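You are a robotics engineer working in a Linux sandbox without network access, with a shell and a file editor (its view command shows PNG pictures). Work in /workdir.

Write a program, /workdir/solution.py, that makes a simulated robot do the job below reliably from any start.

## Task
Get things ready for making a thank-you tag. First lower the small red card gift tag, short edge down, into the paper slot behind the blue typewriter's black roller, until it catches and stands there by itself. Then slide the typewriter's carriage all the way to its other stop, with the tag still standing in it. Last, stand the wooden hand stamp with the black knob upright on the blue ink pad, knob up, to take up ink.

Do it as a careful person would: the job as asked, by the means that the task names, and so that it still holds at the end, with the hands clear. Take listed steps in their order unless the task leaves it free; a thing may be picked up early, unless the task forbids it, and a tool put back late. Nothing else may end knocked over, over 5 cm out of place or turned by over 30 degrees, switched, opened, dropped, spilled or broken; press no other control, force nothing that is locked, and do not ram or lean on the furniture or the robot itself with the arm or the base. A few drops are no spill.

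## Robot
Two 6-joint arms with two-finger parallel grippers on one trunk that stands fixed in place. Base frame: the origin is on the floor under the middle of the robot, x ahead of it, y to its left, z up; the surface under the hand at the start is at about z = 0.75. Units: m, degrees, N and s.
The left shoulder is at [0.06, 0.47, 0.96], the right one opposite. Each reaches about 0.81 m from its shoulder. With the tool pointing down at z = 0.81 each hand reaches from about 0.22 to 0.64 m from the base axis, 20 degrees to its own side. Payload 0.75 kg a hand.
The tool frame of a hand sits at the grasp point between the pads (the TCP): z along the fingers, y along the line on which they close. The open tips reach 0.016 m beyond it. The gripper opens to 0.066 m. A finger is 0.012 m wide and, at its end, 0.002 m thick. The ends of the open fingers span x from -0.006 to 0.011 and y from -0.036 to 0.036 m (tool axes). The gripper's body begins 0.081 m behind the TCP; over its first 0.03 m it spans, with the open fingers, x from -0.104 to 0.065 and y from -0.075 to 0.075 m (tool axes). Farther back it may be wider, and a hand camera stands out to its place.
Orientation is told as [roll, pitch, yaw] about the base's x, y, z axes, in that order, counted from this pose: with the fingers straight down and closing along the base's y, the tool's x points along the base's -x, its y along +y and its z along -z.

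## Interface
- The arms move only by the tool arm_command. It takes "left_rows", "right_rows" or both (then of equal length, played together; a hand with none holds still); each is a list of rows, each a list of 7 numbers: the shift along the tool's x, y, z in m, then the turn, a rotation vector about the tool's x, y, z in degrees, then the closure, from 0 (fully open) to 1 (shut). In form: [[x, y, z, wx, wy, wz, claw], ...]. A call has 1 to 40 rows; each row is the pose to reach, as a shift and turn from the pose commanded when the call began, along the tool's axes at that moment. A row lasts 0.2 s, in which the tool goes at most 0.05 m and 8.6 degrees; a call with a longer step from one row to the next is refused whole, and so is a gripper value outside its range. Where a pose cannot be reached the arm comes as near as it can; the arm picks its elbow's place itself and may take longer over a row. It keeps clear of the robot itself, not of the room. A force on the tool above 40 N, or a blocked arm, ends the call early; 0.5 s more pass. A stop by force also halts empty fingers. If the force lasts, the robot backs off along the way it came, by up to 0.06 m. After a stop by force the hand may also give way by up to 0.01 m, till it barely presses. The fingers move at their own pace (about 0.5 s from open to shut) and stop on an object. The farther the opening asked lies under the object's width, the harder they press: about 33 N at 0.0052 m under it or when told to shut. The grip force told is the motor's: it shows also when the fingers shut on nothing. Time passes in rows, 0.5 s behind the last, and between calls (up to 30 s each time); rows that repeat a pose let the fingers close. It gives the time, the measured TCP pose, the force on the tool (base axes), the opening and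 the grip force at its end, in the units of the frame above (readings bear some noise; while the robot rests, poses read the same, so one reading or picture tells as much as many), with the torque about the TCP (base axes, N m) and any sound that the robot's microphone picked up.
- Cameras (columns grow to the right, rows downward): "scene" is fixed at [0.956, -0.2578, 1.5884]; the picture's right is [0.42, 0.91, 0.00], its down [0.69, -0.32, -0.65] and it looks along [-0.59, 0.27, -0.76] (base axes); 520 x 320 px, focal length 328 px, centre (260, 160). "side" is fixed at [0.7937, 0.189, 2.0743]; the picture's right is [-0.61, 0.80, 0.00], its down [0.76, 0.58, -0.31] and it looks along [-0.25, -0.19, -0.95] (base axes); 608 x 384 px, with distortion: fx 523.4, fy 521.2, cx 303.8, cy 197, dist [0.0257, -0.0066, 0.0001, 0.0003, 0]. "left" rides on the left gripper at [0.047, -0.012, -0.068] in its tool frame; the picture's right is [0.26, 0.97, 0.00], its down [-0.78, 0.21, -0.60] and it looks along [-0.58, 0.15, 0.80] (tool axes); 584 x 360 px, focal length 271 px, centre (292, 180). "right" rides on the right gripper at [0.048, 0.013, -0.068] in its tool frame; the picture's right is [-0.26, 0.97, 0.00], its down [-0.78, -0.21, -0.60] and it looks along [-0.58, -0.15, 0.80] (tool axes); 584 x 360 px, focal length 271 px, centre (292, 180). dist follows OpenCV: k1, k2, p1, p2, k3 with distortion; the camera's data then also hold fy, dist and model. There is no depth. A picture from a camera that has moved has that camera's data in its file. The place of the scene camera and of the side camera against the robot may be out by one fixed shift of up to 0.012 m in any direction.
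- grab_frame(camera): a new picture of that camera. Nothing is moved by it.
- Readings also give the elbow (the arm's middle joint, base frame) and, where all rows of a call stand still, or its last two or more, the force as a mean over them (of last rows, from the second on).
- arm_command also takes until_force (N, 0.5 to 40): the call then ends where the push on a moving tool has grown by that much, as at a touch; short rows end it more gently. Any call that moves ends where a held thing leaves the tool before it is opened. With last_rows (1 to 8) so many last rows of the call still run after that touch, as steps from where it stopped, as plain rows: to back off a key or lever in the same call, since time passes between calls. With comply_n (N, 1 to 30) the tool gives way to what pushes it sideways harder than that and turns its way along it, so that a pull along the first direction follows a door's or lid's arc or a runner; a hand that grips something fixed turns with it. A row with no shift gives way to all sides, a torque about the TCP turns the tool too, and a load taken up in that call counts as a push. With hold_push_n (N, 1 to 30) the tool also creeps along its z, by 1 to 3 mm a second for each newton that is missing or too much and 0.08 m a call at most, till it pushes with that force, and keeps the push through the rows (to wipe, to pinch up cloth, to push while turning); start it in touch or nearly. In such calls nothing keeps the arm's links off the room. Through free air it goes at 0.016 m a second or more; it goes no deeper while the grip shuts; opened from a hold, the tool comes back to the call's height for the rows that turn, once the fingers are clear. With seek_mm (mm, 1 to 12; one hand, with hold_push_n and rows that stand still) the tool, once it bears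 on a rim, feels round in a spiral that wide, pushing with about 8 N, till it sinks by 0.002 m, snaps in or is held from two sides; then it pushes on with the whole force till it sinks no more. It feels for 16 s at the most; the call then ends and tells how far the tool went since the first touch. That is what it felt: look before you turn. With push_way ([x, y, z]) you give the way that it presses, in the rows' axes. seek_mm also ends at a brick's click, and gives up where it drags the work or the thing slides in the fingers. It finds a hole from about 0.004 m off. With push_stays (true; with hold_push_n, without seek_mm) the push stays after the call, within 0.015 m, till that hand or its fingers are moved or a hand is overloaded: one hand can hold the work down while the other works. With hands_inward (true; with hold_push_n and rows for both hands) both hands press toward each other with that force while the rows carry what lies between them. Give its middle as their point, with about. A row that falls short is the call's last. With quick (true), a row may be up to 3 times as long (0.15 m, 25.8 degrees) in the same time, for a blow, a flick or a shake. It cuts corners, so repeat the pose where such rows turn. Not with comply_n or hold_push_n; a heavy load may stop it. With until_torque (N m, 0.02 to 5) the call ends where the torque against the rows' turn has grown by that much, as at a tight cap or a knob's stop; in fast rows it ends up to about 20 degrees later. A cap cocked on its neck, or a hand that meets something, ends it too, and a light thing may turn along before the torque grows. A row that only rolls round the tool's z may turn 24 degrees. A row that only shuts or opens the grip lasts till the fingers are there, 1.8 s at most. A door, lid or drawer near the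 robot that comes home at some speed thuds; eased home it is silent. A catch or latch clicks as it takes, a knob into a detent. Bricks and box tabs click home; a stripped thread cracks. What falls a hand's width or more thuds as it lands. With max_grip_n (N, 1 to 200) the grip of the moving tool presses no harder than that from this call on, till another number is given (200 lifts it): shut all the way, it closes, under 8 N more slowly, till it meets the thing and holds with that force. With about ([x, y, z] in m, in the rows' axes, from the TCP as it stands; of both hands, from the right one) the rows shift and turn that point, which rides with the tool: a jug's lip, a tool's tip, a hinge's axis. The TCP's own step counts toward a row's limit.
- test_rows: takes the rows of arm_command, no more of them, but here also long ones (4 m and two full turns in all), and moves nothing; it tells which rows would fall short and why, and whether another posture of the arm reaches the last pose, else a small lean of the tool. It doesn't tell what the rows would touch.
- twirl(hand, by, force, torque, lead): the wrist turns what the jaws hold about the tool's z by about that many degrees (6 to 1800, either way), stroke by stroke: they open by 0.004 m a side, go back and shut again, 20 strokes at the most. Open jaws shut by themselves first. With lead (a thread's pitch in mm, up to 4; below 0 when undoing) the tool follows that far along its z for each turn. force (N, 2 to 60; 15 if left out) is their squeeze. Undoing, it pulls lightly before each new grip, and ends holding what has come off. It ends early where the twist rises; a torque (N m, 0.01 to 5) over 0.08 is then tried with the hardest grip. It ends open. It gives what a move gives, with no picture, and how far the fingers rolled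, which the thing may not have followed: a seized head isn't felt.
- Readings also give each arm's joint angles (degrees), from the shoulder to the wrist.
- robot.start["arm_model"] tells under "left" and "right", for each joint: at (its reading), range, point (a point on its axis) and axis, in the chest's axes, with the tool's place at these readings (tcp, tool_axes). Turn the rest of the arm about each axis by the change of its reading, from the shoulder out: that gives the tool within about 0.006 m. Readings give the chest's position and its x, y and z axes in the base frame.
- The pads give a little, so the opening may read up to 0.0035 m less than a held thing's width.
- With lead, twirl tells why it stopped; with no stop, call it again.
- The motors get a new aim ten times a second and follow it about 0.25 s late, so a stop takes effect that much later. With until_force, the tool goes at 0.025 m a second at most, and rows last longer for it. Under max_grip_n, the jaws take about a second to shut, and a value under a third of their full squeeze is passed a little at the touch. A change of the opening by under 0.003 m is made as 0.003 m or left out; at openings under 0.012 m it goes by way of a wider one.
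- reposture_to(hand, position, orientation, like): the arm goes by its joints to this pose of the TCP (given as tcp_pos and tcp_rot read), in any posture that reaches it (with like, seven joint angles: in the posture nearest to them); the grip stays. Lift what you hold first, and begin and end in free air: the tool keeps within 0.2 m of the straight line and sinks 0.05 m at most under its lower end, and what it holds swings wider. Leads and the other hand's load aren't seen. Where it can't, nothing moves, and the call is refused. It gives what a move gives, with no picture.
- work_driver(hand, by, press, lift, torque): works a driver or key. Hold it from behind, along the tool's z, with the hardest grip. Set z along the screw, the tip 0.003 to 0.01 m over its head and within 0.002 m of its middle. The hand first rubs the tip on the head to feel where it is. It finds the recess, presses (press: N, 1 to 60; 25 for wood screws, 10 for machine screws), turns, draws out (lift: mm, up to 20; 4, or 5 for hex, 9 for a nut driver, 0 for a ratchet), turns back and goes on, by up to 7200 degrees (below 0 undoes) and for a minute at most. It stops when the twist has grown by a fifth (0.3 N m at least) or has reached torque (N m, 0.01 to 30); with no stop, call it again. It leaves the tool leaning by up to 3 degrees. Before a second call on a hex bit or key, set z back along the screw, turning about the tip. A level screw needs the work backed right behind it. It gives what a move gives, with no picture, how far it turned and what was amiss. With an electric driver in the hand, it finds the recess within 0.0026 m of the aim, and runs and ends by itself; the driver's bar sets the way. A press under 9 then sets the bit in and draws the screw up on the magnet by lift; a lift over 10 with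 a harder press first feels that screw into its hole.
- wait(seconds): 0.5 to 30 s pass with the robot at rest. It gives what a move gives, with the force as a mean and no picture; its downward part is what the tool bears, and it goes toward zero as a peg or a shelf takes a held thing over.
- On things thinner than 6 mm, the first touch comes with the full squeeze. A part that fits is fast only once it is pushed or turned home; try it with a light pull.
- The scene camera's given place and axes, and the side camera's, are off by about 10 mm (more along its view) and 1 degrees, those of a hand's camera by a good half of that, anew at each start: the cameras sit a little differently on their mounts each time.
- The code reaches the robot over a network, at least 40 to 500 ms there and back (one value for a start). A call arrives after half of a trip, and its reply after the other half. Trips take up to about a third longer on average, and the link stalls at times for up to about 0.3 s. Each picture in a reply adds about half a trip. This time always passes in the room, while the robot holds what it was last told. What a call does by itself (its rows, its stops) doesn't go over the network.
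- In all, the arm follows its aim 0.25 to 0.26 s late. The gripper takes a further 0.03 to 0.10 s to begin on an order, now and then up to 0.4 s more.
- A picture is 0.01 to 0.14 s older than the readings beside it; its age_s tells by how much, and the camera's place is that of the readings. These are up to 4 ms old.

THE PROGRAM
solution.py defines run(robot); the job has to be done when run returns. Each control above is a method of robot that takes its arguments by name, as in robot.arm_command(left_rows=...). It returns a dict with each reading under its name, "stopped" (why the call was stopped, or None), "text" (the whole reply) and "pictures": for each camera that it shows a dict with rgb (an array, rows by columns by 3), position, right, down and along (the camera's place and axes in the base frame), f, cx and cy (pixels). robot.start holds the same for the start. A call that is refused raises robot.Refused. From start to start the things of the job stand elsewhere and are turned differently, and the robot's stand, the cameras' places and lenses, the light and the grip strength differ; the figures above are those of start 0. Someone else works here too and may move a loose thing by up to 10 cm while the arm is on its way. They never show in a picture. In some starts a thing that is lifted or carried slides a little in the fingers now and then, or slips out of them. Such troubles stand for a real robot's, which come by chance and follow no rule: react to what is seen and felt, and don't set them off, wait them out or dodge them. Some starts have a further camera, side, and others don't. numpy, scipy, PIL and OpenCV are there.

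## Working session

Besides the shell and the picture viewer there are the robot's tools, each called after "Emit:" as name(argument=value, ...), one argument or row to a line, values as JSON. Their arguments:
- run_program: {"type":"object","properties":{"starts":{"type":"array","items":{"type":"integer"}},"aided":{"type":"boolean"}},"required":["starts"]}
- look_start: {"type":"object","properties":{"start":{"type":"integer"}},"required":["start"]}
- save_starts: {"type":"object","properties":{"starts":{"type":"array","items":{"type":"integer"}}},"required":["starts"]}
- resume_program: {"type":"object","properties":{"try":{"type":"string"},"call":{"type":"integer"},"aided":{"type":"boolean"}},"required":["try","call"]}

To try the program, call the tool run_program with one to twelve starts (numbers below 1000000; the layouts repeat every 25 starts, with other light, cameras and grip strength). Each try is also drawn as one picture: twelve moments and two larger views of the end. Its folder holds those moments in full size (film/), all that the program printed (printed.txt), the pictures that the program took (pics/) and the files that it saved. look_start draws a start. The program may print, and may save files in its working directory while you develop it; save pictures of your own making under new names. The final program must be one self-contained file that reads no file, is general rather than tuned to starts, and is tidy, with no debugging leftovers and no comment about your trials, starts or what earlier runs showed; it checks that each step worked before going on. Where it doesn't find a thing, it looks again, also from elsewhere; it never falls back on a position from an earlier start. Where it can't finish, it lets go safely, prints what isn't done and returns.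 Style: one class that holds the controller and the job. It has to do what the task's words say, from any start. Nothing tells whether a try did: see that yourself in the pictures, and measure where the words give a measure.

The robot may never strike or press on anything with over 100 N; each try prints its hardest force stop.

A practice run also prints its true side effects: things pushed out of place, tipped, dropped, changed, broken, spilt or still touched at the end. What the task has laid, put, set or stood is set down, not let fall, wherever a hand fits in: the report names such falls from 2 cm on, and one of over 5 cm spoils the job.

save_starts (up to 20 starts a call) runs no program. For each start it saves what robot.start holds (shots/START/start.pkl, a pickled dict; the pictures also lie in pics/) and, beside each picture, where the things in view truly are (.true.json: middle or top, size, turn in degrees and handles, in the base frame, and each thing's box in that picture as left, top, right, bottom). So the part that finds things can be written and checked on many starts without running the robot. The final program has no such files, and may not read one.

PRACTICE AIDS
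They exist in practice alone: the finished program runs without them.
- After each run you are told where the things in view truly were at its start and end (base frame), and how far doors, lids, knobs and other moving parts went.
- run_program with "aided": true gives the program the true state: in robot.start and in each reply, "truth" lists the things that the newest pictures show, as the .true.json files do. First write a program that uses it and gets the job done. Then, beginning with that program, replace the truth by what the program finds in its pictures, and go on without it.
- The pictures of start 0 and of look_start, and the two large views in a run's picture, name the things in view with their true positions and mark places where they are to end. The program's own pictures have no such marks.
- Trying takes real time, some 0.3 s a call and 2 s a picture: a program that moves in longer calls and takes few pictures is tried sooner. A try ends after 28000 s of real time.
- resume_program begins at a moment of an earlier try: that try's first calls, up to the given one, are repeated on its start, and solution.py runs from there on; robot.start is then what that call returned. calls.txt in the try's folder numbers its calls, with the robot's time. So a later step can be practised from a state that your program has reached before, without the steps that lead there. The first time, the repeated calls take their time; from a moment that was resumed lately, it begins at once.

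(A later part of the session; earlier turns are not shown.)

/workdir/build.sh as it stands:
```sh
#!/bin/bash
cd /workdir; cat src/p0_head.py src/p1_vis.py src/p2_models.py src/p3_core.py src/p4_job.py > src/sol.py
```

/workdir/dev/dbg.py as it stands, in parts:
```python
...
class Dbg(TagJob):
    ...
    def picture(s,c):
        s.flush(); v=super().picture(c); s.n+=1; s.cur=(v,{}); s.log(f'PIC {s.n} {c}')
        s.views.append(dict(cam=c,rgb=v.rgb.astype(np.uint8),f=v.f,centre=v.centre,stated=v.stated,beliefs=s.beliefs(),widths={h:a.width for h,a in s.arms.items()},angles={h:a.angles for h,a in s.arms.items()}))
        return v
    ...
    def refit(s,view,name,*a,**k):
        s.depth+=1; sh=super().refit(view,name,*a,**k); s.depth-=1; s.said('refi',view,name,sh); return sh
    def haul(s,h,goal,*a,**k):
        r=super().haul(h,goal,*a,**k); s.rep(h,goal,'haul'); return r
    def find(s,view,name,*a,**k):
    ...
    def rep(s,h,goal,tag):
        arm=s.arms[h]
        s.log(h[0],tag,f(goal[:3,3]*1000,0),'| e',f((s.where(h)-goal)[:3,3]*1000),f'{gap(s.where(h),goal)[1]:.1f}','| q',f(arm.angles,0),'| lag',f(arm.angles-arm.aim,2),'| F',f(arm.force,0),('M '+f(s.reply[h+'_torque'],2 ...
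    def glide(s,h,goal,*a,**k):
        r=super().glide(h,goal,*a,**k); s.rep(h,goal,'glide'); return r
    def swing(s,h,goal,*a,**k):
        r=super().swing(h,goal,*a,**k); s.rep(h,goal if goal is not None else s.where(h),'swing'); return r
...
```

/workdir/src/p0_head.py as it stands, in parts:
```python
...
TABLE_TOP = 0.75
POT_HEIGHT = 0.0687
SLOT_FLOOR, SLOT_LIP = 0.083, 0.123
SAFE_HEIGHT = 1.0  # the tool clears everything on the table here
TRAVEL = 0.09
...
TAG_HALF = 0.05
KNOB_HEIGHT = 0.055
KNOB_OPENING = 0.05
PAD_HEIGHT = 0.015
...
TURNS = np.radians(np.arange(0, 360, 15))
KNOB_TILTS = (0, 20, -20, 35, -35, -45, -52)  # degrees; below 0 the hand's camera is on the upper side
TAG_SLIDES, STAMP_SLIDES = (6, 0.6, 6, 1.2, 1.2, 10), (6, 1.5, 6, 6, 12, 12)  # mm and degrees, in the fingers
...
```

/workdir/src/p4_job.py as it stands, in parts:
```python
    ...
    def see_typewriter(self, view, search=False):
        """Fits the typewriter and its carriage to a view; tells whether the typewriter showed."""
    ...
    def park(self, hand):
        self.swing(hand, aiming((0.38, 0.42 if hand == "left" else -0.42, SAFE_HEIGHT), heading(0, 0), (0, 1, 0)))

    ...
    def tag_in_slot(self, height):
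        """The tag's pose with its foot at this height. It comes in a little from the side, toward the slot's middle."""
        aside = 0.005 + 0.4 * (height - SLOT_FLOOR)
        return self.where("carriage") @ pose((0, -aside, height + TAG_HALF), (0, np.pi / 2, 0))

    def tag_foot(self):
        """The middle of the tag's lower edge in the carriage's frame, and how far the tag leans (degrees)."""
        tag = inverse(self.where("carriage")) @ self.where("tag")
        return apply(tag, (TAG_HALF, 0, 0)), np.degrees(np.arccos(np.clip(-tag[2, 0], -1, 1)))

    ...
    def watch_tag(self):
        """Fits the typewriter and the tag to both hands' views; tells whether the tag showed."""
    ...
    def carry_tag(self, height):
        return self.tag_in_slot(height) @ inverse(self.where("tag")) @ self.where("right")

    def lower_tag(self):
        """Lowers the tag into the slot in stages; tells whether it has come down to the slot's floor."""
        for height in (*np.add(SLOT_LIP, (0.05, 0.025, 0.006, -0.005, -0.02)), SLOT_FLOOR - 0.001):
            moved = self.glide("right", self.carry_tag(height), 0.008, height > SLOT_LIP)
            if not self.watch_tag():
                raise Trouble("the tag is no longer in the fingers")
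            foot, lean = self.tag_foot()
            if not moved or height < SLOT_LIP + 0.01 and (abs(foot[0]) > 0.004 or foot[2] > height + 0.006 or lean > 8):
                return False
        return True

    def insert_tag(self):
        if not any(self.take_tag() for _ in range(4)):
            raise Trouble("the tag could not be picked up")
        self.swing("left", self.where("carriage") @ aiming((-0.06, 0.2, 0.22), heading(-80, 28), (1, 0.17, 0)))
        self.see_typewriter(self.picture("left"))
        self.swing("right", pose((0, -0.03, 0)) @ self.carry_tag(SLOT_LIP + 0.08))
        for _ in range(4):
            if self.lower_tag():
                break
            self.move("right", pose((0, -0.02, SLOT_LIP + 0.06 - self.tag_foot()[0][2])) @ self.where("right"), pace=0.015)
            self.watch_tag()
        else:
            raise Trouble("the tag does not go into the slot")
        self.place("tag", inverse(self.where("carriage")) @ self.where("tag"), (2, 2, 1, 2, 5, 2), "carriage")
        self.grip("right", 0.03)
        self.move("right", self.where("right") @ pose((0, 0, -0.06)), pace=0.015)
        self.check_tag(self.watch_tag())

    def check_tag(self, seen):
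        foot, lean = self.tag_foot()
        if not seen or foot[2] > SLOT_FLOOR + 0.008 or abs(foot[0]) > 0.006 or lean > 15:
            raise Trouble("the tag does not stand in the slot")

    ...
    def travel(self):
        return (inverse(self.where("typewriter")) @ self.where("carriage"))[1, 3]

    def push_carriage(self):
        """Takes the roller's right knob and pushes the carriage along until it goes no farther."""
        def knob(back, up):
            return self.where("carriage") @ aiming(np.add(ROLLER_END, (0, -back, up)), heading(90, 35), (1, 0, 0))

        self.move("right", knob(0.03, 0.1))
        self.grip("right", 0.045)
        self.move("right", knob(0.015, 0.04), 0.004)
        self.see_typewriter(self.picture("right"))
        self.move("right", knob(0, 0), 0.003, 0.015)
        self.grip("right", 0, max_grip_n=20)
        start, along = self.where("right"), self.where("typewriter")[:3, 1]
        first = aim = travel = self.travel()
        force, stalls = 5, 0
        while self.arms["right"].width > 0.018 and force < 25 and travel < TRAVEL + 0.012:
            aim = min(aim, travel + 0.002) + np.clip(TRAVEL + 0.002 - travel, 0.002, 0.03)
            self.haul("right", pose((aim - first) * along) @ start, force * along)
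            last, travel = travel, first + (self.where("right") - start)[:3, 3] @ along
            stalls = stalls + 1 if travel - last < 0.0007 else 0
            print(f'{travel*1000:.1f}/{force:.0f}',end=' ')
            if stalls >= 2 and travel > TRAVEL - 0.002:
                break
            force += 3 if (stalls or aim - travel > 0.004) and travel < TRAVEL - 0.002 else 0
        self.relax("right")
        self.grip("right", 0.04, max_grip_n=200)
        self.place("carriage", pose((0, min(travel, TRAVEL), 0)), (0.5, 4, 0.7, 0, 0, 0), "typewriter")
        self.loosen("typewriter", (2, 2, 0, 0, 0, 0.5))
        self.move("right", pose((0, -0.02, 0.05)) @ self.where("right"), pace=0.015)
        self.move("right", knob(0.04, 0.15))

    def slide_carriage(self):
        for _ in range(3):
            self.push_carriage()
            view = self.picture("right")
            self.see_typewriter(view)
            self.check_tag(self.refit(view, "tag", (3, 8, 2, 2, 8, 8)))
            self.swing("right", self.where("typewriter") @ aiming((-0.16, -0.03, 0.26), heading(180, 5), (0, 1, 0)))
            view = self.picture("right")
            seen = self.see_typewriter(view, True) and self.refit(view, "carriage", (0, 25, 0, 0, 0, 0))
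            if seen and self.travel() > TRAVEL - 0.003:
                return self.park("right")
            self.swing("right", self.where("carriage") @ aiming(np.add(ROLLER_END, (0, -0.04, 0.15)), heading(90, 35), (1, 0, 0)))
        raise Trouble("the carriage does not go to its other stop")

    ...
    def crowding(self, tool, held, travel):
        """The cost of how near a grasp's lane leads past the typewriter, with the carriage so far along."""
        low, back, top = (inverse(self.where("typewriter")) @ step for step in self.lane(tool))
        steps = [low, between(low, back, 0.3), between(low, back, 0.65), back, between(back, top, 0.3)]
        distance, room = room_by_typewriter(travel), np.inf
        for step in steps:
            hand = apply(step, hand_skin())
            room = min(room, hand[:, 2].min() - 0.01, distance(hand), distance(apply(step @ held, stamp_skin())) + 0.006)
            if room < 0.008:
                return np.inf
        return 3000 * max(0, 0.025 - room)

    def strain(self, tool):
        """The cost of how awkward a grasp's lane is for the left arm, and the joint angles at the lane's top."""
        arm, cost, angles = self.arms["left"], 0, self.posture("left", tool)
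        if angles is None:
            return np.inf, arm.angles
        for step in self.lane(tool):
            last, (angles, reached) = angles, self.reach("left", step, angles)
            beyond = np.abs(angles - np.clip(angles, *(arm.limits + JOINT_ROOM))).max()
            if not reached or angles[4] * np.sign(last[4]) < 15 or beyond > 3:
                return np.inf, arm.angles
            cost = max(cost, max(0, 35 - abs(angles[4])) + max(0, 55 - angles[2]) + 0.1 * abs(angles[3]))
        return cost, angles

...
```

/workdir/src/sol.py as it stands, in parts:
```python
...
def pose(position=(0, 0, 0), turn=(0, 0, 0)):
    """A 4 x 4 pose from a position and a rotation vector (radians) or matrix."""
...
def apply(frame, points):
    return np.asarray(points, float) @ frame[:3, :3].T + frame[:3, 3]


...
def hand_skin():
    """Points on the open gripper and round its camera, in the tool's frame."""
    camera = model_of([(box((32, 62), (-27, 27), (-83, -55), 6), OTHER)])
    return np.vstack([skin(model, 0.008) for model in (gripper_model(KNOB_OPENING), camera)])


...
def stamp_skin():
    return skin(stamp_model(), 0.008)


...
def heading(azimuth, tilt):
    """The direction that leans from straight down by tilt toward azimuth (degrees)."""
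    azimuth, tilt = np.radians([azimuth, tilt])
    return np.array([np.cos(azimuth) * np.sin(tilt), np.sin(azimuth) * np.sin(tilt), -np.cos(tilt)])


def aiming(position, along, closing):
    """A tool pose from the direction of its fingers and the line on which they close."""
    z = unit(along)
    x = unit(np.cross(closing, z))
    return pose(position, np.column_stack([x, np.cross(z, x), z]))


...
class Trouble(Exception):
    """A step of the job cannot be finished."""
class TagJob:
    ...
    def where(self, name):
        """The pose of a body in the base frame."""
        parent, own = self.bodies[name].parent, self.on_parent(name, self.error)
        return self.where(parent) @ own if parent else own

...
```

```bash
cd /workdir && python3 - <<'EOF'
def sub(path,a,b,n=1):
    s=open(path).read(); assert s.count(a)==1,(path,a,s.count(a)); open(path,'w').write(s.replace(a,b))
def cut(path,a,b,new):
    s=open(path).read(); i=s.index(a); k=s.index(b,i); open(path,'w').write(s[:i]+new+s[k:])
J='src/p4_job.py'
sub('src/p0_head.py','KNOB_OPENING = 0.05','KNOB_OPENING = 0.044')
sub('src/p0_head.py','-35, -45, -52)','-35, -43, -50)')
sub(J,'''            hand = apply(step, hand_skin())
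            room = min(room, hand[:, 2].min() - 0.01, distance(hand), distance(apply(step @ held, stamp_skin())) + 0.006)
            if room < 0.008:
''','''            room = min(room, distance(apply(step, hand_skin())), distance(apply(step @ held, stamp_skin())) + 0.006)
            if room < 0.007:
''')
sub(J,'''        if angles is None:
            return np.inf, arm.angles
        for step in self.lane''','''        if angles is None or apply(tool, hand_skin())[:, 2].min() < TABLE_TOP + 0.018:
            return np.inf, arm.angles
        for step in self.lane''')
cut(J,"            self.push_carriage()\n            view","        raise Trouble(\"the carriage does not",'''            self.push_carriage()
            view = self.picture("right")
            seen = self.see_typewriter(view, True) and self.refit(view, "carriage", (0, 25, 0, 0, 0, 0))
            if seen and self.travel() > TRAVEL - 0.003:
                self.swing("right", self.where("carriage") @ aiming((-0.11, -0.13, 0.26), heading(50, 5), heading(140, 90)))
                view = self.picture("right")
                self.see_typewriter(view)
                self.check_tag(self.refit(view, "tag", (3, 8, 2, 2, 8, 8)))
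                return self.park("right")
''')
sub(J,'''        aside = 0.005 + 0.4 * (height - SLOT_FLOOR)
        return self.where("carriage") @ pose((0, -aside, height + TAG_HALF), (0, np.pi / 2, 0))''','''        aside = 0.005 + 0.4 * (height - SLOT_FLOOR)
        return self.where("carriage") @ pose((SLOT_MOUTH, -aside, height + TAG_HALF), (0, np.pi / 2, 0))''')
sub('src/p0_head.py','SLOT_FLOOR, SLOT_LIP = 0.083, 0.123','SLOT_FLOOR, SLOT_LIP, SLOT_MOUTH = 0.083, 0.123, -0.001')
cut(J,"        for height in (*np.add(SLOT_LIP","    def insert_tag",'''        for height in (*np.add(SLOT_LIP, (0.04, 0.02, 0.008, -0.005, -0.02)), SLOT_FLOOR - 0.001):
            for _ in range(4 if 0 < height - SLOT_LIP < 0.01 else 1):
                moved = self.glide("right", self.carry_tag(height), 0.008, height > SLOT_LIP)
                if not self.watch_tag():
                    raise Trouble("the tag is no longer in the fingers")
                foot, lean = self.tag_foot()
                if abs(foot[0] - SLOT_MOUTH) < 0.002:
                    break
            if not moved or height < SLOT_LIP + 0.01 and (abs(foot[0]) > 0.005 or foot[2] > height + 0.006 or lean > 8):
                return False
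        return True

''')
sub(J,"            print(f'{travel*1000:.1f}/{force:.0f}',end=' ')\n","")
s=open('dev/dbg.py').read()
s=s.replace("r=super().haul(h,goal,*a,**k); s.rep(h,goal,'haul'); return r","r=super().haul(h,goal,*a,**k); s.rep(h,goal,'haul'); print(f'{np.linalg.norm(a[0]):.0f}:{np.linalg.norm(s.arms[h].force):.0f}',end=' '); return r")
open('dev/dbg.py','w').write(s)
EOF
./build.sh; python3 dev/t_plan.py 20 2 1
```

```text
20 10.8s 134.5 tilt  -43 az  -78 | 134.5 tilt  -43 az  -78 spot [-13 13] yaw 0 q [-10 -9 123 46 71 75] [ 17 1 112 48 60 88]
 2  9.0s  64.5 tilt  -20 az -130 |  64.5 tilt  -20 az -130 spot [ 13 -13] yaw 0 q [20 13 87 19 87 68] [ 20 38 47 18 87 115]
 1  9.4s inf |  50.7 tilt  -20 az -110 spot [0 0] yaw 90 q [22 14 86 20 80 88] [ 17 35 53 18 84 114]
```

Emit:
run_program(
  starts=[0,3,20,1],
)

```text
start 0: the program ran to its end; ended at 200 s after 115 calls; force stops 0; side effects: none; picture: runs/018_start0/film.png
truly, at the start (base frame, m): gift tag middle [0.58, -0.33, 0.819], turned -90.0 degrees; typewriter paper slot top [0.536, -0.05, 0.833], turned -90.0 degrees; typewriter carriage middle [0.519, -0.048, 0.846], slid to 0.0 (shut 0.0, open 0.09); thanks stamp middle [0.274, 0.17, 0.784], turned 156.0 degrees; blue ink pad middle [0.665, 0.217, 0.757], turned 18.0 degrees; digit 1 key middle [0.378, 0.062, 0.819], slid to -0.0 (shut 0.0, open 0.009); digit 2 key middle [0.378, 0.04, 0.819], slid to -0.0 (shut 0.0, open 0.009); letter q key middle [0.357, 0.051, 0.81], slid to -0.0 (shut 0.0, open 0.009); letter w key middle [0.357, 0.029, 0.81], slid to -0.0 (shut 0.0, open 0.009); digit 3 key middle [0.378, 0.017, 0.819], slid to -0.0 (shut 0.0, open 0.009); letter a key middle [0.336, 0.04, 0.801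], slid to -0.0 (shut 0.0, open 0.009); letter e key middle [0.357, 0.006, 0.81], slid to -0.0 (shut 0.0, open 0.009); letter s key middle [0.336, 0.017, 0.801], slid to -0.0 (shut 0.0, open 0.009); digit 4 key middle [0.378, -0.005, 0.819], slid to -0.0 (shut 0.0, open 0.009); digit 8 key middle [0.378, -0.095, 0.819], slid to -0.0 (shut 0.0, open 0.009); digit 7 key middle [0.378, -0.073, 0.819], slid to -0.0 (shut 0.0, open 0.009)
truly, at the end (base frame, m): gift tag middle [0.539, 0.035, 0.883], turned -90.0 degrees; typewriter paper slot top [0.536, 0.04, 0.833], turned -90.0 degrees; typewriter carriage middle [0.519, 0.042, 0.846], slid to 0.09 (shut 0.0, open 0.09); thanks stamp middle [0.666, 0.215, 0.799], turned 33.0 degrees; blue ink pad middle [0.665, 0.217, 0.757], turned 18.0 degrees; gum arabic pot middle [0.58, -0.33, 0.784], turned -90.0 degrees; letter p key middle [0.357, -0.151, 0.81], slid to -0.0 (shut 0.0, open 0.009); digit 0 key middle [0.378, -0.14, 0.819], slid to -0.0 (shut 0.0, open 0.009); letter l key middle [0.336, -0.14, 0.801], slid to -0.0 (shut 0.0, open 0.009); letter o key middle [0.357, -0.129, 0.81], slid to -0.0 (shut 0.0, open 0.009); digit 9 key middle [0.378, -0.118, 0.819], slid to -0.0 (shut 0.0, open 0.009); letter k key middle [0.336, -0.118, 0.801], slid to -0.0 (shut 0.0, open 0.009); letter i key middle [0.357, -0.106, 0.81], slid to -0.0 (shut 0.0, open 0.009); digit 1 key middle [0.378, 0.062, 0.819], slid to -0.0 (shut 0.0, open 0.009); digit 8 key middle [0.378, -0.095, 0.819], slid to -0.0 (shut 0.0, open 0.009); digit 2 key middle [0.378, 0.04, 0.819], slid to -0.0 (shut 0.0, open 0.009)
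truly, parts that move: typewriter carriage slides from 0 (shut) to 90 (open) mm: 0 at the start, 0 to 90 on the way, 90 at the end; digit 1 key slides from 0 (shut) to 9 (open) mm: -0 at the start, -0 to -0 on the way, -0 at the end; digit 2 key slides from 0 (shut) to 9 (open) mm: -0 at the start, -0 to -0 on the way, -0 at the end; letter q key slides from 0 (shut) to 9 (open) mm: -0 at the start, -0 to -0 on the way, -0 at the end; letter w key slides from 0 (shut) to 9 (open) mm: -0 at the start, -0 to -0 on the way, -0 at the end; digit 3 key slides from 0 (shut) to 9 (open) mm: -0 at the start, -0 to -0 on the way, -0 at the end; letter a key slides from 0 (shut) to 9 (open) mm: -0 at the start, -0 to -0 on the way, -0 at the end; letter e key slides from 0 (shut) to 9 (open) mm: -0 at the start, -0 to -0 on the way, -0 at the end
5:25 5:24 5:25 5:32 5:34 5:37

start 3: the program ran to its end; ended at 221 s after 119 calls; force stops 2, the hardest at 40 N; side effects: none; picture: runs/018_start3/film.png
truly, at the start (base frame, m): gift tag middle [0.53, -0.33, 0.819], turned -90.0 degrees; typewriter paper slot top [0.486, -0.05, 0.833], turned -90.0 degrees; typewriter carriage middle [0.469, -0.048, 0.846], slid to 0.0 (shut 0.0, open 0.09); thanks stamp middle [0.378, 0.185, 0.784], turned -127.0 degrees; blue ink pad middle [0.562, 0.267, 0.757], turned 142.0 degrees; digit 1 key middle [0.328, 0.062, 0.819], slid to -0.0 (shut 0.0, open 0.009); digit 2 key middle [0.328, 0.04, 0.819], slid to -0.0 (shut 0.0, open 0.009); digit 6 key middle [0.328, -0.05, 0.819], slid to -0.0 (shut 0.0, open 0.009); digit 7 key middle [0.328, -0.073, 0.819], slid to -0.0 (shut 0.0, open 0.009); digit 5 key middle [0.328, -0.028, 0.819], slid to -0.0 (shut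 0.0, open 0.009); letter q key middle [0.307, 0.051, 0.81], slid to -0.0 (shut 0.0, open 0.009); digit 8 key middle [0.328, -0.095, 0.819], slid to -0.0 (shut 0.0, open 0.009); digit 4 key middle [0.328, -0.005, 0.819], slid to -0.0 (shut 0.0, open 0.009); letter y key middle [0.307, -0.061, 0.81], slid to -0.0 (shut 0.0, open 0.009); letter t key middle [0.307, -0.039, 0.81], slid to -0.0 (shut 0.0, open 0.009); digit 9 key middle [0.328, -0.118, 0.819], slid to -0.0 (shut 0.0, open 0.009)
truly, at the end (base frame, m): gift tag middle [0.483, 0.032, 0.883], turned -90.0 degrees; typewriter paper slot top [0.486, 0.04, 0.833], turned -90.0 degrees; typewriter carriage middle [0.469, 0.042, 0.846], slid to 0.09 (shut 0.0, open 0.09); thanks stamp middle [0.565, 0.266, 0.799], turned -52.0 degrees; blue ink pad middle [0.562, 0.267, 0.757], turned 142.0 degrees; gum arabic pot middle [0.53, -0.33, 0.784], turned -90.0 degrees; letter p key middle [0.307, -0.151, 0.81], slid to -0.0 (shut 0.0, open 0.009); digit 0 key middle [0.328, -0.14, 0.819], slid to -0.0 (shut 0.0, open 0.009); digit 1 key middle [0.328, 0.062, 0.819], slid to -0.0 (shut 0.0, open 0.009); letter o key middle [0.307, -0.129, 0.81], slid to -0.0 (shut 0.0, open 0.009); letter l key middle [0.286, -0.14, 0.801], slid to -0.0 (shut 0.0, open 0.009); digit 9 key middle [0.328, -0.118, 0.819], slid to -0.0 (shut 0.0, open 0.009); digit 2 key middle [0.328, 0.04, 0.819], slid to -0.0 (shut 0.0, open 0.009); letter k key middle [0.286, -0.118, 0.801], slid to -0.0 (shut 0.0, open 0.009); letter i key middle [0.307, -0.106, 0.81], slid to -0.0 (shut 0.0, open 0.009); digit 8 key middle [0.328, -0.095, 0.819], slid to -0.0 (shut 0.0, open 0.009)
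truly, parts that move: typewriter carriage slides from 0 (shut) to 90 (open) mm: 0 at the start, 0 to 90 on the way, 90 at the end; digit 1 key slides from 0 (shut) to 9 (open) mm: -0 at the start, -0 to -0 on the way, -0 at the end; digit 2 key slides from 0 (shut) to 9 (open) mm: -0 at the start, -0 to -0 on the way, -0 at the end; digit 6 key slides from 0 (shut) to 9 (open) mm: -0 at the start, -0 to -0 on the way, -0 at the end; digit 7 key slides from 0 (shut) to 9 (open) mm: -0 at the start, -0 to -0 on the way, -0 at the end; digit 5 key slides from 0 (shut) to 9 (open) mm: -0 at the start, -0 to -0 on the way, -0 at the end; letter q key slides from 0 (shut) to 9 (open) mm: -0 at the start, -0 to -0 on the way, -0 at the end; digit 8 key slides from 0 (shut) to 9 (open) mm: -0 at the start, -0 to -0 on the way, -0 at the end
5:33 8:32 8:34 8:38 8:2 8:1

start 20: the program ran to its end; ended at 216 s after 102 calls; force stops 0; side effects: thanks stamp is still touched; picture: runs/018_start20/film.png
truly, at the start (base frame, m): gift tag middle [0.53, -0.33, 0.819], turned -90.0 degrees; typewriter paper slot top [0.486, -0.05, 0.833], turned -90.0 degrees; typewriter carriage middle [0.469, -0.048, 0.846], slid to 0.0 (shut 0.0, open 0.09); thanks stamp middle [0.384, 0.33, 0.784], turned -3.0 degrees; blue ink pad middle [0.407, 0.162, 0.757], turned -12.0 degrees; digit 1 key middle [0.328, 0.063, 0.819], slid to -0.0 (shut 0.0, open 0.009); digit 6 key middle [0.328, -0.05, 0.819], slid to -0.0 (shut 0.0, open 0.009); digit 7 key middle [0.328, -0.072, 0.819], slid to -0.0 (shut 0.0, open 0.009); digit 5 key middle [0.328, -0.027, 0.819], slid to -0.0 (shut 0.0, open 0.009); digit 8 key middle [0.328, -0.095, 0.819], slid to -0.0 (shut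 0.0, open 0.009); digit 2 key middle [0.328, 0.04, 0.819], slid to -0.0 (shut 0.0, open 0.009); digit 4 key middle [0.328, -0.005, 0.819], slid to -0.0 (shut 0.0, open 0.009); digit 9 key middle [0.328, -0.117, 0.819], slid to -0.0 (shut 0.0, open 0.009); letter q key middle [0.307, 0.051, 0.81], slid to -0.0 (shut 0.0, open 0.009); letter y key middle [0.307, -0.061, 0.81], slid to -0.0 (shut 0.0, open 0.009); letter t key middle [0.307, -0.039, 0.81], slid to -0.0 (shut 0.0, open 0.009)
truly, at the end (base frame, m): gift tag middle [0.489, 0.037, 0.883], turned -90.0 degrees; typewriter paper slot top [0.486, 0.04, 0.833], turned -90.0 degrees; typewriter carriage middle [0.469, 0.042, 0.846], slid to 0.09 (shut 0.0, open 0.09); thanks stamp middle [0.374, 0.382, 0.984], turned -3.0 degrees; blue ink pad middle [0.407, 0.162, 0.757], turned -12.0 degrees; gum arabic pot middle [0.53, -0.33, 0.784], turned -90.0 degrees; letter p key middle [0.307, -0.151, 0.81], slid to -0.0 (shut 0.0, open 0.009); digit 0 key middle [0.328, -0.14, 0.819], slid to -0.0 (shut 0.0, open 0.009); letter o key middle [0.307, -0.129, 0.81], slid to -0.0 (shut 0.0, open 0.009); letter l key middle [0.286, -0.14, 0.801], slid to -0.0 (shut 0.0, open 0.009); digit 9 key middle [0.328, -0.117, 0.819], slid to -0.0 (shut 0.0, open 0.009); letter k key middle [0.286, -0.117, 0.801], slid to -0.0 (shut 0.0, open 0.009); letter i key middle [0.307, -0.106, 0.81], slid to -0.0 (shut 0.0, open 0.009); digit 1 key middle [0.328, 0.063, 0.819], slid to -0.0 (shut 0.0, open 0.009); digit 8 key middle [0.328, -0.095, 0.819], slid to -0.0 (shut 0.0, open 0.009); letter q key middle [0.307, 0.051, 0.81], slid to -0.0 (shut 0.0, open 0.009)
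truly, parts that move: typewriter carriage slides from 0 (shut) to 90 (open) mm: 0 at the start, 0 to 90 on the way, 90 at the end; digit 1 key slides from 0 (shut) to 9 (open) mm: -0 at the start, -0 to -0 on the way, -0 at the end; digit 6 key slides from 0 (shut) to 9 (open) mm: -0 at the start, -0 to -0 on the way, -0 at the end; digit 7 key slides from 0 (shut) to 9 (open) mm: -0 at the start, -0 to -0 on the way, -0 at the end; digit 5 key slides from 0 (shut) to 9 (open) mm: -0 at the start, -0 to -0 on the way, -0 at the end; digit 8 key slides from 0 (shut) to 9 (open) mm: -0 at the start, -0 to -0 on the way, -0 at the end; digit 2 key slides from 0 (shut) to 9 (open) mm: -0 at the start, -0 to -0 on the way, -0 at the end; digit 4 key slides from 0 (shut) to 9 (open) mm: -0 at the start, -0 to -0 on the way, -0 at the end
5:25 5:26 5:25 5:33 5:38 5:38 FAILED Trouble('there is no clear way to the pad') ['set_stamp', 'plan_setting']

start 1: the program ran to its end; ended at 274 s after 142 calls; force stops 3, the hardest at 40 N; side effects: none; picture: runs/018_start1/film.png
truly, at the start (base frame, m): gift tag middle [0.53, -0.28, 0.819], turned -90.0 degrees; typewriter paper slot top [0.486, 0.0, 0.833], turned -90.0 degrees; typewriter carriage middle [0.469, 0.002, 0.846], slid to 0.0 (shut 0.0, open 0.09); thanks stamp middle [0.422, 0.219, 0.784], turned 175.0 degrees; blue ink pad middle [0.568, 0.219, 0.757], turned 112.0 degrees; digit 0 key middle [0.328, -0.09, 0.819], slid to -0.0 (shut 0.0, open 0.009); digit 9 key middle [0.328, -0.068, 0.819], slid to -0.0 (shut 0.0, open 0.009); digit 8 key middle [0.328, -0.045, 0.819], slid to -0.0 (shut 0.0, open 0.009); letter o key middle [0.307, -0.079, 0.81], slid to -0.0 (shut 0.0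, open 0.009); letter p key middle [0.307, -0.101, 0.81], slid to -0.0 (shut 0.0, open 0.009); letter i key middle [0.307, -0.056, 0.81], slid to -0.0 (shut 0.0, open 0.009); digit 7 key middle [0.328, -0.023, 0.819], slid to -0.0 (shut 0.0, open 0.009); letter u key middle [0.307, -0.034, 0.81], slid to -0.0 (shut 0.0, open 0.009); letter l key middle [0.286, -0.09, 0.801], slid to -0.0 (shut 0.0, open 0.009); letter k key middle [0.286, -0.068, 0.801], slid to -0.0 (shut 0.0, open 0.009); digit 6 key middle [0.328, 0.0, 0.819], slid to -0.0 (shut 0.0, open 0.009)
truly, at the end (base frame, m): gift tag middle [0.454, 0.083, 0.883], turned -87.0 degrees; typewriter paper slot top [0.456, 0.119, 0.833], turned -87.0 degrees; typewriter carriage middle [0.439, 0.12, 0.846], slid to 0.09 (shut 0.0, open 0.09); thanks stamp middle [0.567, 0.218, 0.799], turned -158.0 degrees; blue ink pad middle [0.568, 0.219, 0.757], turned 112.0 degrees; gum arabic pot middle [0.53, -0.28, 0.784], turned -90.0 degrees; digit 1 key middle [0.297, 0.133, 0.819], slid to -0.0 (shut 0.0, open 0.009); digit 2 key middle [0.299, 0.111, 0.819], slid to -0.0 (shut 0.0, open 0.009); digit 3 key middle [0.3, 0.088, 0.819], slid to -0.0 (shut 0.0, open 0.009); typewriter middle [0.34, 0.023, 0.796], turned -87.0 degrees; digit 4 key middle [0.301, 0.066, 0.819], slid to -0.0 (shut 0.0, open 0.009); letter q key middle [0.277, 0.121, 0.81], slid to -0.0 (shut 0.0, open 0.009); letter w key middle [0.278, 0.099, 0.81], slid to -0.0 (shut 0.0, open 0.009); digit 5 key middle [0.302, 0.044, 0.819], slid to -0.0 (shut 0.0, open 0.009); letter e key middle [0.279, 0.076, 0.81], slid to -0.0 (shut 0.0, open 0.009); digit 6 key middle [0.303, 0.021, 0.819], slid to -0.0 (shut 0.0, open 0.009)
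truly, parts that move: typewriter carriage slides from 0 (shut) to 90 (open) mm: 0 at the start, 0 to 90 on the way, 90 at the end; digit 0 key slides from 0 (shut) to 9 (open) mm: -0 at the start, -0 to -0 on the way, -0 at the end; digit 9 key slides from 0 (shut) to 9 (open) mm: -0 at the start, -0 to -0 on the way, -0 at the end; digit 8 key slides from 0 (shut) to 9 (open) mm: -0 at the start, -0 to -0 on the way, -0 at the end; letter o key slides from 0 (shut) to 9 (open) mm: -0 at the start, -0 to -0 on the way, -0 at the end; letter p key slides from 0 (shut) to 9 (open) mm: -0 at the start, -0 to -0 on the way, -0 at the end; letter i key slides from 0 (shut) to 9 (open) mm: -0 at the start, -0 to -0 on the way, -0 at the end; digit 7 key slides from 0 (shut) to 9 (open) mm: -0 at the start, -0 to -0 on the way, -0 at the end
5:2 5:32 8:34 8:5 8:3 8:3
```

```bash
cd /workdir && grep -v "carriage \|^PIC" runs/018_start1/log.txt | sed 's/| q .*| h .*//' | cut -c1-165 | grep -v "glide" | awk 'NR>18' | head -120
```

```text
   fit  typewriter 0.92 485.9   4.3 749.0 rot   0.0   0.0   0.8 
r swing   380  -420  1000 | e   2.5   2.2  -9.3 1.6 | q     9    -3   107    -1    78     6 | lag  0.15  1.90 -0.29  0.28 -0.08 -0.30 | F    15     3     1  t 41 
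r swing   446  -308  1000 | e  -4.0  -4.0  -5.6 1.5 | q    22     8    92    -1    76    -1 | lag -0.31  0.13  0.82  0.02  0.51  0.19 | F   -14    -6    -4  t 42 
   fit  typewriter 0.82 484.2   5.5 748.9 rot   0.0   0.1   0.2 
   refi tag        0.98 535.3 -273.0 817.5 rot   0.0   0.1   0.5 
r swing   430  -339   962 | e   1.3   0.7 -11.0 1.8 | q     3     1   151   -41   -53   106 | lag  0.21  1.65 -0.36 -0.03  0.61 -0.13 | F    12     2    -9  t 50 
r grip 0.032 0.032 0.0 F     9     2    -7 
   refi tag        0.95 535.3 -273.8 818.5 rot   0.1  -0.1   0.0 
   refi tag        0.99 534.4 -274.2 818.5 rot   0.2  -0.1  -0.2 
   refi tag        0.99 533.6 -274.4 818.5 rot   0.2  -0.1   0.2 
r grip 0 0.0014 29.0 F    -6    -2     8 
   refi tag        1.00  err  -0.2   0.1  -0.3   0.3  -0.4   0.6 | foot  94.4 -276.5 101.7 tilt  56.8  -0.1  -0.5 
l swing   427   205   970 | e  -3.9   4.0  -6.6 1.5 | q    27     9   101    28    55   -62 | lag -0.01  0.05  0.90 -0.71  0.15  0.73 | F   -12     7    -2  t 64 
   fit  typewriter 0.98 486.8   2.1 751.2 rot  -0.7   0.2   0.4 
r swing   487   -96  1047 | e   0.8  -2.8  -8.8 1.1 | q    31    31    56    28    79   116 | lag -0.08  0.13  1.10 -0.64 -0.47  0.10 | F   -22   -12    -9  t 70 
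   fit  typewriter 0.98 487.1   2.0 751.3 rot  -0.7   0.2   0.3 
   refi tag        0.96  err   0.0   0.3  -1.7   0.2  -0.3   0.6 | foot   1.6 -38.4 162.6 tilt  -0.1  -0.4  -0.2 
   fit  typewriter 0.95 487.4   1.6 751.3 rot  -0.7   0.1   0.3 
   refi tag        0.99  err   0.3   0.3  -1.0   0.2  -0.5   0.6 | foot   1.3 -38.0 162.9 tilt  -0.2  -0.8  -0.2 
   fit  typewriter 0.98 487.3   1.6 751.3 rot  -0.7   0.1   0.3 
   refi tag        0.98  err   0.3   0.4  -1.9   0.1  -0.5   0.5 | foot  -0.7 -30.8 141.1 tilt  -0.4  -0.4   0.1 
   fit  typewriter 0.96 487.3   1.6 751.2 rot  -0.7   0.1   0.3 
   refi tag        0.99  err   0.3   0.5  -1.7   0.2  -0.6   0.4 | foot  -0.7 -31.5 140.8 tilt  -0.4  -0.6   0.1 
   fit  typewriter 0.99 487.3   1.6 751.2 rot  -0.7   0.1   0.3 
   refi tag        0.98  err   0.4   0.5  -1.5   0.1  -0.5   0.1 | foot  -2.0 -25.9 126.9 tilt  -0.3  -0.7  -0.2 
   fit  typewriter 0.89 487.3   1.6 751.2 rot  -0.7   0.1   0.3 
   refi tag        0.99  err   0.3   0.4  -1.5   0.1  -0.6   0.2 | foot  -2.1 -25.7 127.2 tilt  -0.3  -0.6  -0.2 
   fit  typewriter 0.98 487.3   1.6 751.2 rot  -0.7   0.1   0.3 
   refi tag        0.97  err   0.1   0.4  -1.5   0.0  -0.6   0.2 | foot  -0.5 -19.7 116.1 tilt  -0.1  -0.2  -0.1 
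   fit  typewriter 0.89 487.4   1.6 751.2 rot  -0.7   0.1   0.3 
   refi tag        0.99  err   0.4   0.4  -1.4   0.1  -0.5   0.2 | foot  -0.6 -19.5 116.3 tilt  -0.0  -0.2  -0.0 
   fit  typewriter 0.99 487.3   1.6 751.2 rot  -0.7   0.1   0.3 
   refi tag        0.96  err   0.6   0.4  -1.5   0.1  -0.5   0.2 | foot  -1.0 -13.7 101.7 tilt  -0.1  -0.1   0.0 
   fit  typewriter 0.93 487.3   1.6 751.2 rot  -0.7   0.1   0.3 
   refi tag        1.00  err   0.4   0.4  -1.7   0.1  -0.4   0.2 | foot  -1.1 -13.9 101.5 tilt  -0.0  -0.1   0.0 
   fit  typewriter 0.98 487.4   1.6 751.2 rot  -0.7   0.1   0.3 
   refi tag        1.00  err   0.8   0.4  -2.4   0.2  -0.4   1.0 | foot  -1.0  -5.9  83.2 tilt  -0.3   0.6   0.2 
   fit  typewriter 0.90 487.2   1.5 751.2 rot  -0.7   0.1   0.3 
   refi tag        0.99  err   0.3   0.4  -2.3   0.2  -0.3   0.3 | foot  -1.1  -6.7  83.2 tilt  -0.3  -0.0   0.2 
r grip 0.03 0.0304 0.0 F     3     1     4 
   fit  typewriter 0.98 487.3   1.5 751.2 rot  -0.7   0.1   0.3 
   refi tag        0.94  err  -0.4   0.0  -0.4   0.1   0.0   4.5 | foot  -1.5  -2.7  83.0 tilt  -0.3   4.5   0.3 
   fit  typewriter 0.95 487.4   1.8 751.1 rot  -0.7   0.1   0.3 
   refi tag        0.97  err  -1.0   0.3   0.2   0.4  -0.8   0.5 | foot  -1.4  -5.9  83.4 tilt   0.5   0.5   0.6 
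l swing   464   267  1000 | e  -2.3   2.3  -6.3 0.9 | q    27    12    88     1    70     4 | lag -0.26  0.14  0.92  0.31 -0.21 -0.49 | F   -14     8    -7  t 106 
   fit  typewriter 0.99 488.7   1.6 751.2 rot  -0.6   0.1   0.2 
   refi pad        0.99 571.4 222.6 748.8 rot   0.0  -0.1 112.9 
l swing   321   264  1000 | e   3.9  -0.5 -10.5 1.2 | q    38     4    99     1    86     5 | lag -0.33  1.84 -0.12 -0.04 -0.50 -0.07 | F    12    -9     1  t 109 
   fit  typewriter 1.00 487.4   2.3 751.9 rot  -0.6   0.1   0.3 
   find stamp      0.96 422.9 222.1 747.6 rot  -0.3   0.1  -5.8 
PLAN 0.09 inf False
PLAN 0 48.2 (-20, '   21    14    85    22    80    90')
l swing   366   253  1000 | e  -5.2   1.7  -5.0 1.6 | q    36     6    95     1    81     4 | lag  0.26  0.27  0.69 -0.02  0.65  0.23 | F   -12     7    -3  t 123 
   fit  typewriter 1.00 487.4   2.6 752.5 rot  -0.5  -0.0   0.4 
   refi stamp      0.79 423.6 221.7 745.9 rot  -0.3   0.0  -5.7 
   find stamp      0.00 422.8 222.0 747.4 rot  -0.3   0.1  -5.8 
PLAN 0 47.5 (-20, '   21    14    85    22    80    90')
l swing   429   249   994 | e   0.0   0.0   0.0 0.0 | q    21    15    86    22    80    90 | lag  0.17  0.13  0.88 -0.27  0.14 -0.17 | F   -15     6    -4  t 132 
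l grip 0.044 0.044 0.0 F   -14     4    -4 
   refi stamp      0.68 423.9 221.2 746.4 rot  -0.3   0.2  -4.4 
   find stamp      0.00 423.6 221.7 745.9 rot  -0.3   0.0  -5.7 
   refi stamp      0.67 424.3 220.4 746.7 rot  -0.3   0.2  -4.8 
   find stamp      0.00 423.9 221.2 746.4 rot  -0.3   0.2  -4.4 
   refi stamp      0.92 424.9 219.0 747.1 rot  -0.4   0.1  -4.2 
l grip 0 0.0226 29.0 F    -3     3     5 
   refi stamp      0.96 434.3 246.3 949.1 rot  -0.3  -0.7  -4.3 err   0.7  -1.2  -3.9  -0.1  -1.2   0.3 
r grip 0.045 0.0454 0.0 F    11     4    -3 
   fit  typewriter 0.81 488.8  -0.8 752.7 rot  -0.5  -0.0   0.2 
r grip 0 0.0258 16.9 F   -13    -8     4 
   TEXT ['stopped in row 4 (right hand): the held thing left the tool; the commanded pose is now the measured one']
r haul   467  -123   858 | e  -7.6 -16.0  -9.4 1.7 | q    29    32    92    42    48    87 | lag  0.00  0.00  0.00  0.00  0.00  0.00 | F     1     1    -1 M  0.08 -0
r relax   459  -139   849 | e  -0.1   0.3   1.8 0.3 | q    29    32    92    41    49    87 | lag  0.10  1.14  0.34 -0.43  0.12  0.15 | F     3    -0    -7  t 171 
r grip 0.04 0.04 0.1 F     6     3    -7 
   fit  typewriter 0.00 488.7  -0.7 752.7 rot  -0.5   0.0   0.2 
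   find typewriter 0.00 488.7  -0.7 752.7 rot  -0.5   0.0   0.2 
r grip 0.045 0.045 0.1 F     1    -0     6 
   fit  typewriter 0.00 488.7  -0.7 752.7 rot  -0.5   0.0   0.2 
r grip 0 0.0 0.0 F     0     2     4 
r relax   465  -141   857 | e   1.0   0.2  -0.4 0.3 | q    28    32    92    41    49    88 | lag  0.02  0.30 -0.02 -0.17 -0.03 -0.11 | F     8     4    -2  t 201 
r grip 0.04 0.04 0.0 F     2     2    -3 
   fit  typewriter 0.00 488.7  -0.7 752.7 rot  -0.5   0.0   0.2 
   find typewriter 0.86 463.9  29.9 750.8 rot  -0.1   0.1   3.3 
r grip 0.045 0.045 0.0 F     3     0     5 
   fit  typewriter 0.88 464.2  29.5 751.8 rot  -0.3  -0.2   3.2 
r grip 0 0.0258 17.9 F   -14    -9     3 
r haul   448   -85   857 | e   0.1  -4.4  -0.2 1.0 | q    34    34    87    39    48    93 | lag -2.90 -1.35  1.19 -1.67  0.04 -0.32 | F   -13   -29     4 M -0.03  0
r haul   446   -58   857 | e  -0.2  -0.3  -0.3 1.1 | q    38    37    82    37    48    98 | lag -4.03 -1.02  0.82 -2.29  0.11  0.25 | F    -6   -33     3 M  0.00  0
   TEXT ['stopped in row 5 (right hand): the force on the tool passed its limit at 40 N (the readings are from after the stop); the commanded pose is now the measure
r haul   445   -32   857 | e  -0.0  -0.8  -0.2 1.4 | q    40    39    77    34    48   102 | lag  0.00  0.00  0.00  0.00  0.00  0.00 | F     3     1     4 M  0.05 -0
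   TEXT ['stopped in row 7 (right hand): the force on the tool passed its limit at 40 N (the readings are from after the stop); the commanded pose is now the measure
r haul   445   -30   857 | e   0.1  -2.8  -0.2 1.3 | q    40    39    77    35    48   102 | lag  0.00  0.00  0.00  0.00  0.00  0.00 | F     2     2     2 M  0.02 -0
   TEXT ['stopped in row 7 (right hand): the force on the tool passed its limit at 40 N (the readings are from after the stop); the commanded pose is now the measure
r haul   445   -29   857 | e   0.1  -4.0  -0.2 1.5 | q    40    39    77    34    48   103 | lag  0.00  0.00  0.00  0.00  0.00  0.00 | F     2     1     2 M  0.10 -0
r relax   445   -33   857 | e   0.0  -0.0   0.0 0.1 | q    40    39    77    34    48   103 | lag  0.06  0.18 -0.10 -0.35  0.26  0.12 | F     9     6     3  t 240 
r grip 0.04 0.0398 0.1 F     9     6     0 
   fit  typewriter 0.94 464.9  30.0 751.9 rot  -0.3  -0.2   3.0 
r swing   356   -13  1012 | e   0.5  -1.4  -7.6 0.9 | q    57    39    43    -1    95     1 | lag -0.15  0.14  1.18  0.06 -0.60  0.33 | F   -12   -18    -6  t 248 
   fit  typewriter 0.91 464.7  30.2 751.9 rot  -0.2  -0.2   3.0 
   refi tag        1.00  err  -2.5 -29.8  -2.3  -0.9  -7.4   0.6 | foot   2.9 -36.0  81.3 tilt   7.1   0.6  -0.7 
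r swing   380  -420  1000 | e   1.1   1.5  -9.1 2.0 | q     9    -3   107    -1    79     5 | lag  0.32  1.89 -0.32 -0.13  0.39 -0.17 | F    14     3     3  t 254 
l swing   567   248   991 | e   0.0   0.0   0.0 0.0 | q    17    37    50    21    87   118 | lag  0.12  0.39  0.85 -0.01 -0.03 -0.42 | F   -27     7    -8  t 256 
   refi pad        0.98 570.7 221.7 748.0 rot   0.0  -0.1 112.4 
   refi stamp      0.98 566.5 247.6 942.6 rot   0.2   1.0  22.4 err   1.0  -1.1  -4.0  -0.3  -1.0   0.1 
   refi pad        0.99 570.8 221.6 747.6 rot  -0.1  -0.1 112.7 
   refi stamp      0.97 568.3 249.8 850.4 rot   0.4   0.6  22.9 err   1.1  -1.1  -3.9  -0.4  -1.0   0.3 
   refi pad        0.88 571.4 221.8 747.6 rot  -0.1   0.0 112.7 
   refi stamp      0.98 569.2 221.2 773.2 rot   0.3   0.4  22.4 err   1.3  -1.1  -4.2  -0.4  -0.9   0.1 
l relax   572   218   815 | e  -0.0  -0.6   0.7 0.1 | q    20    46    68    23    58   110 | lag  0.00  1.20  0.48  0.02  0.03  0.09 | F   -13     5     0  t 265 
l grip 0.044 0.0437 0.1 F     8    -2     1 
   fit  pad        0.94 571.6 221.4 747.6 rot  -0.2   0.1 112.8 
   refi stamp      0.86 571.4 221.0 764.8 rot  -0.2  -0.2  22.4 
```

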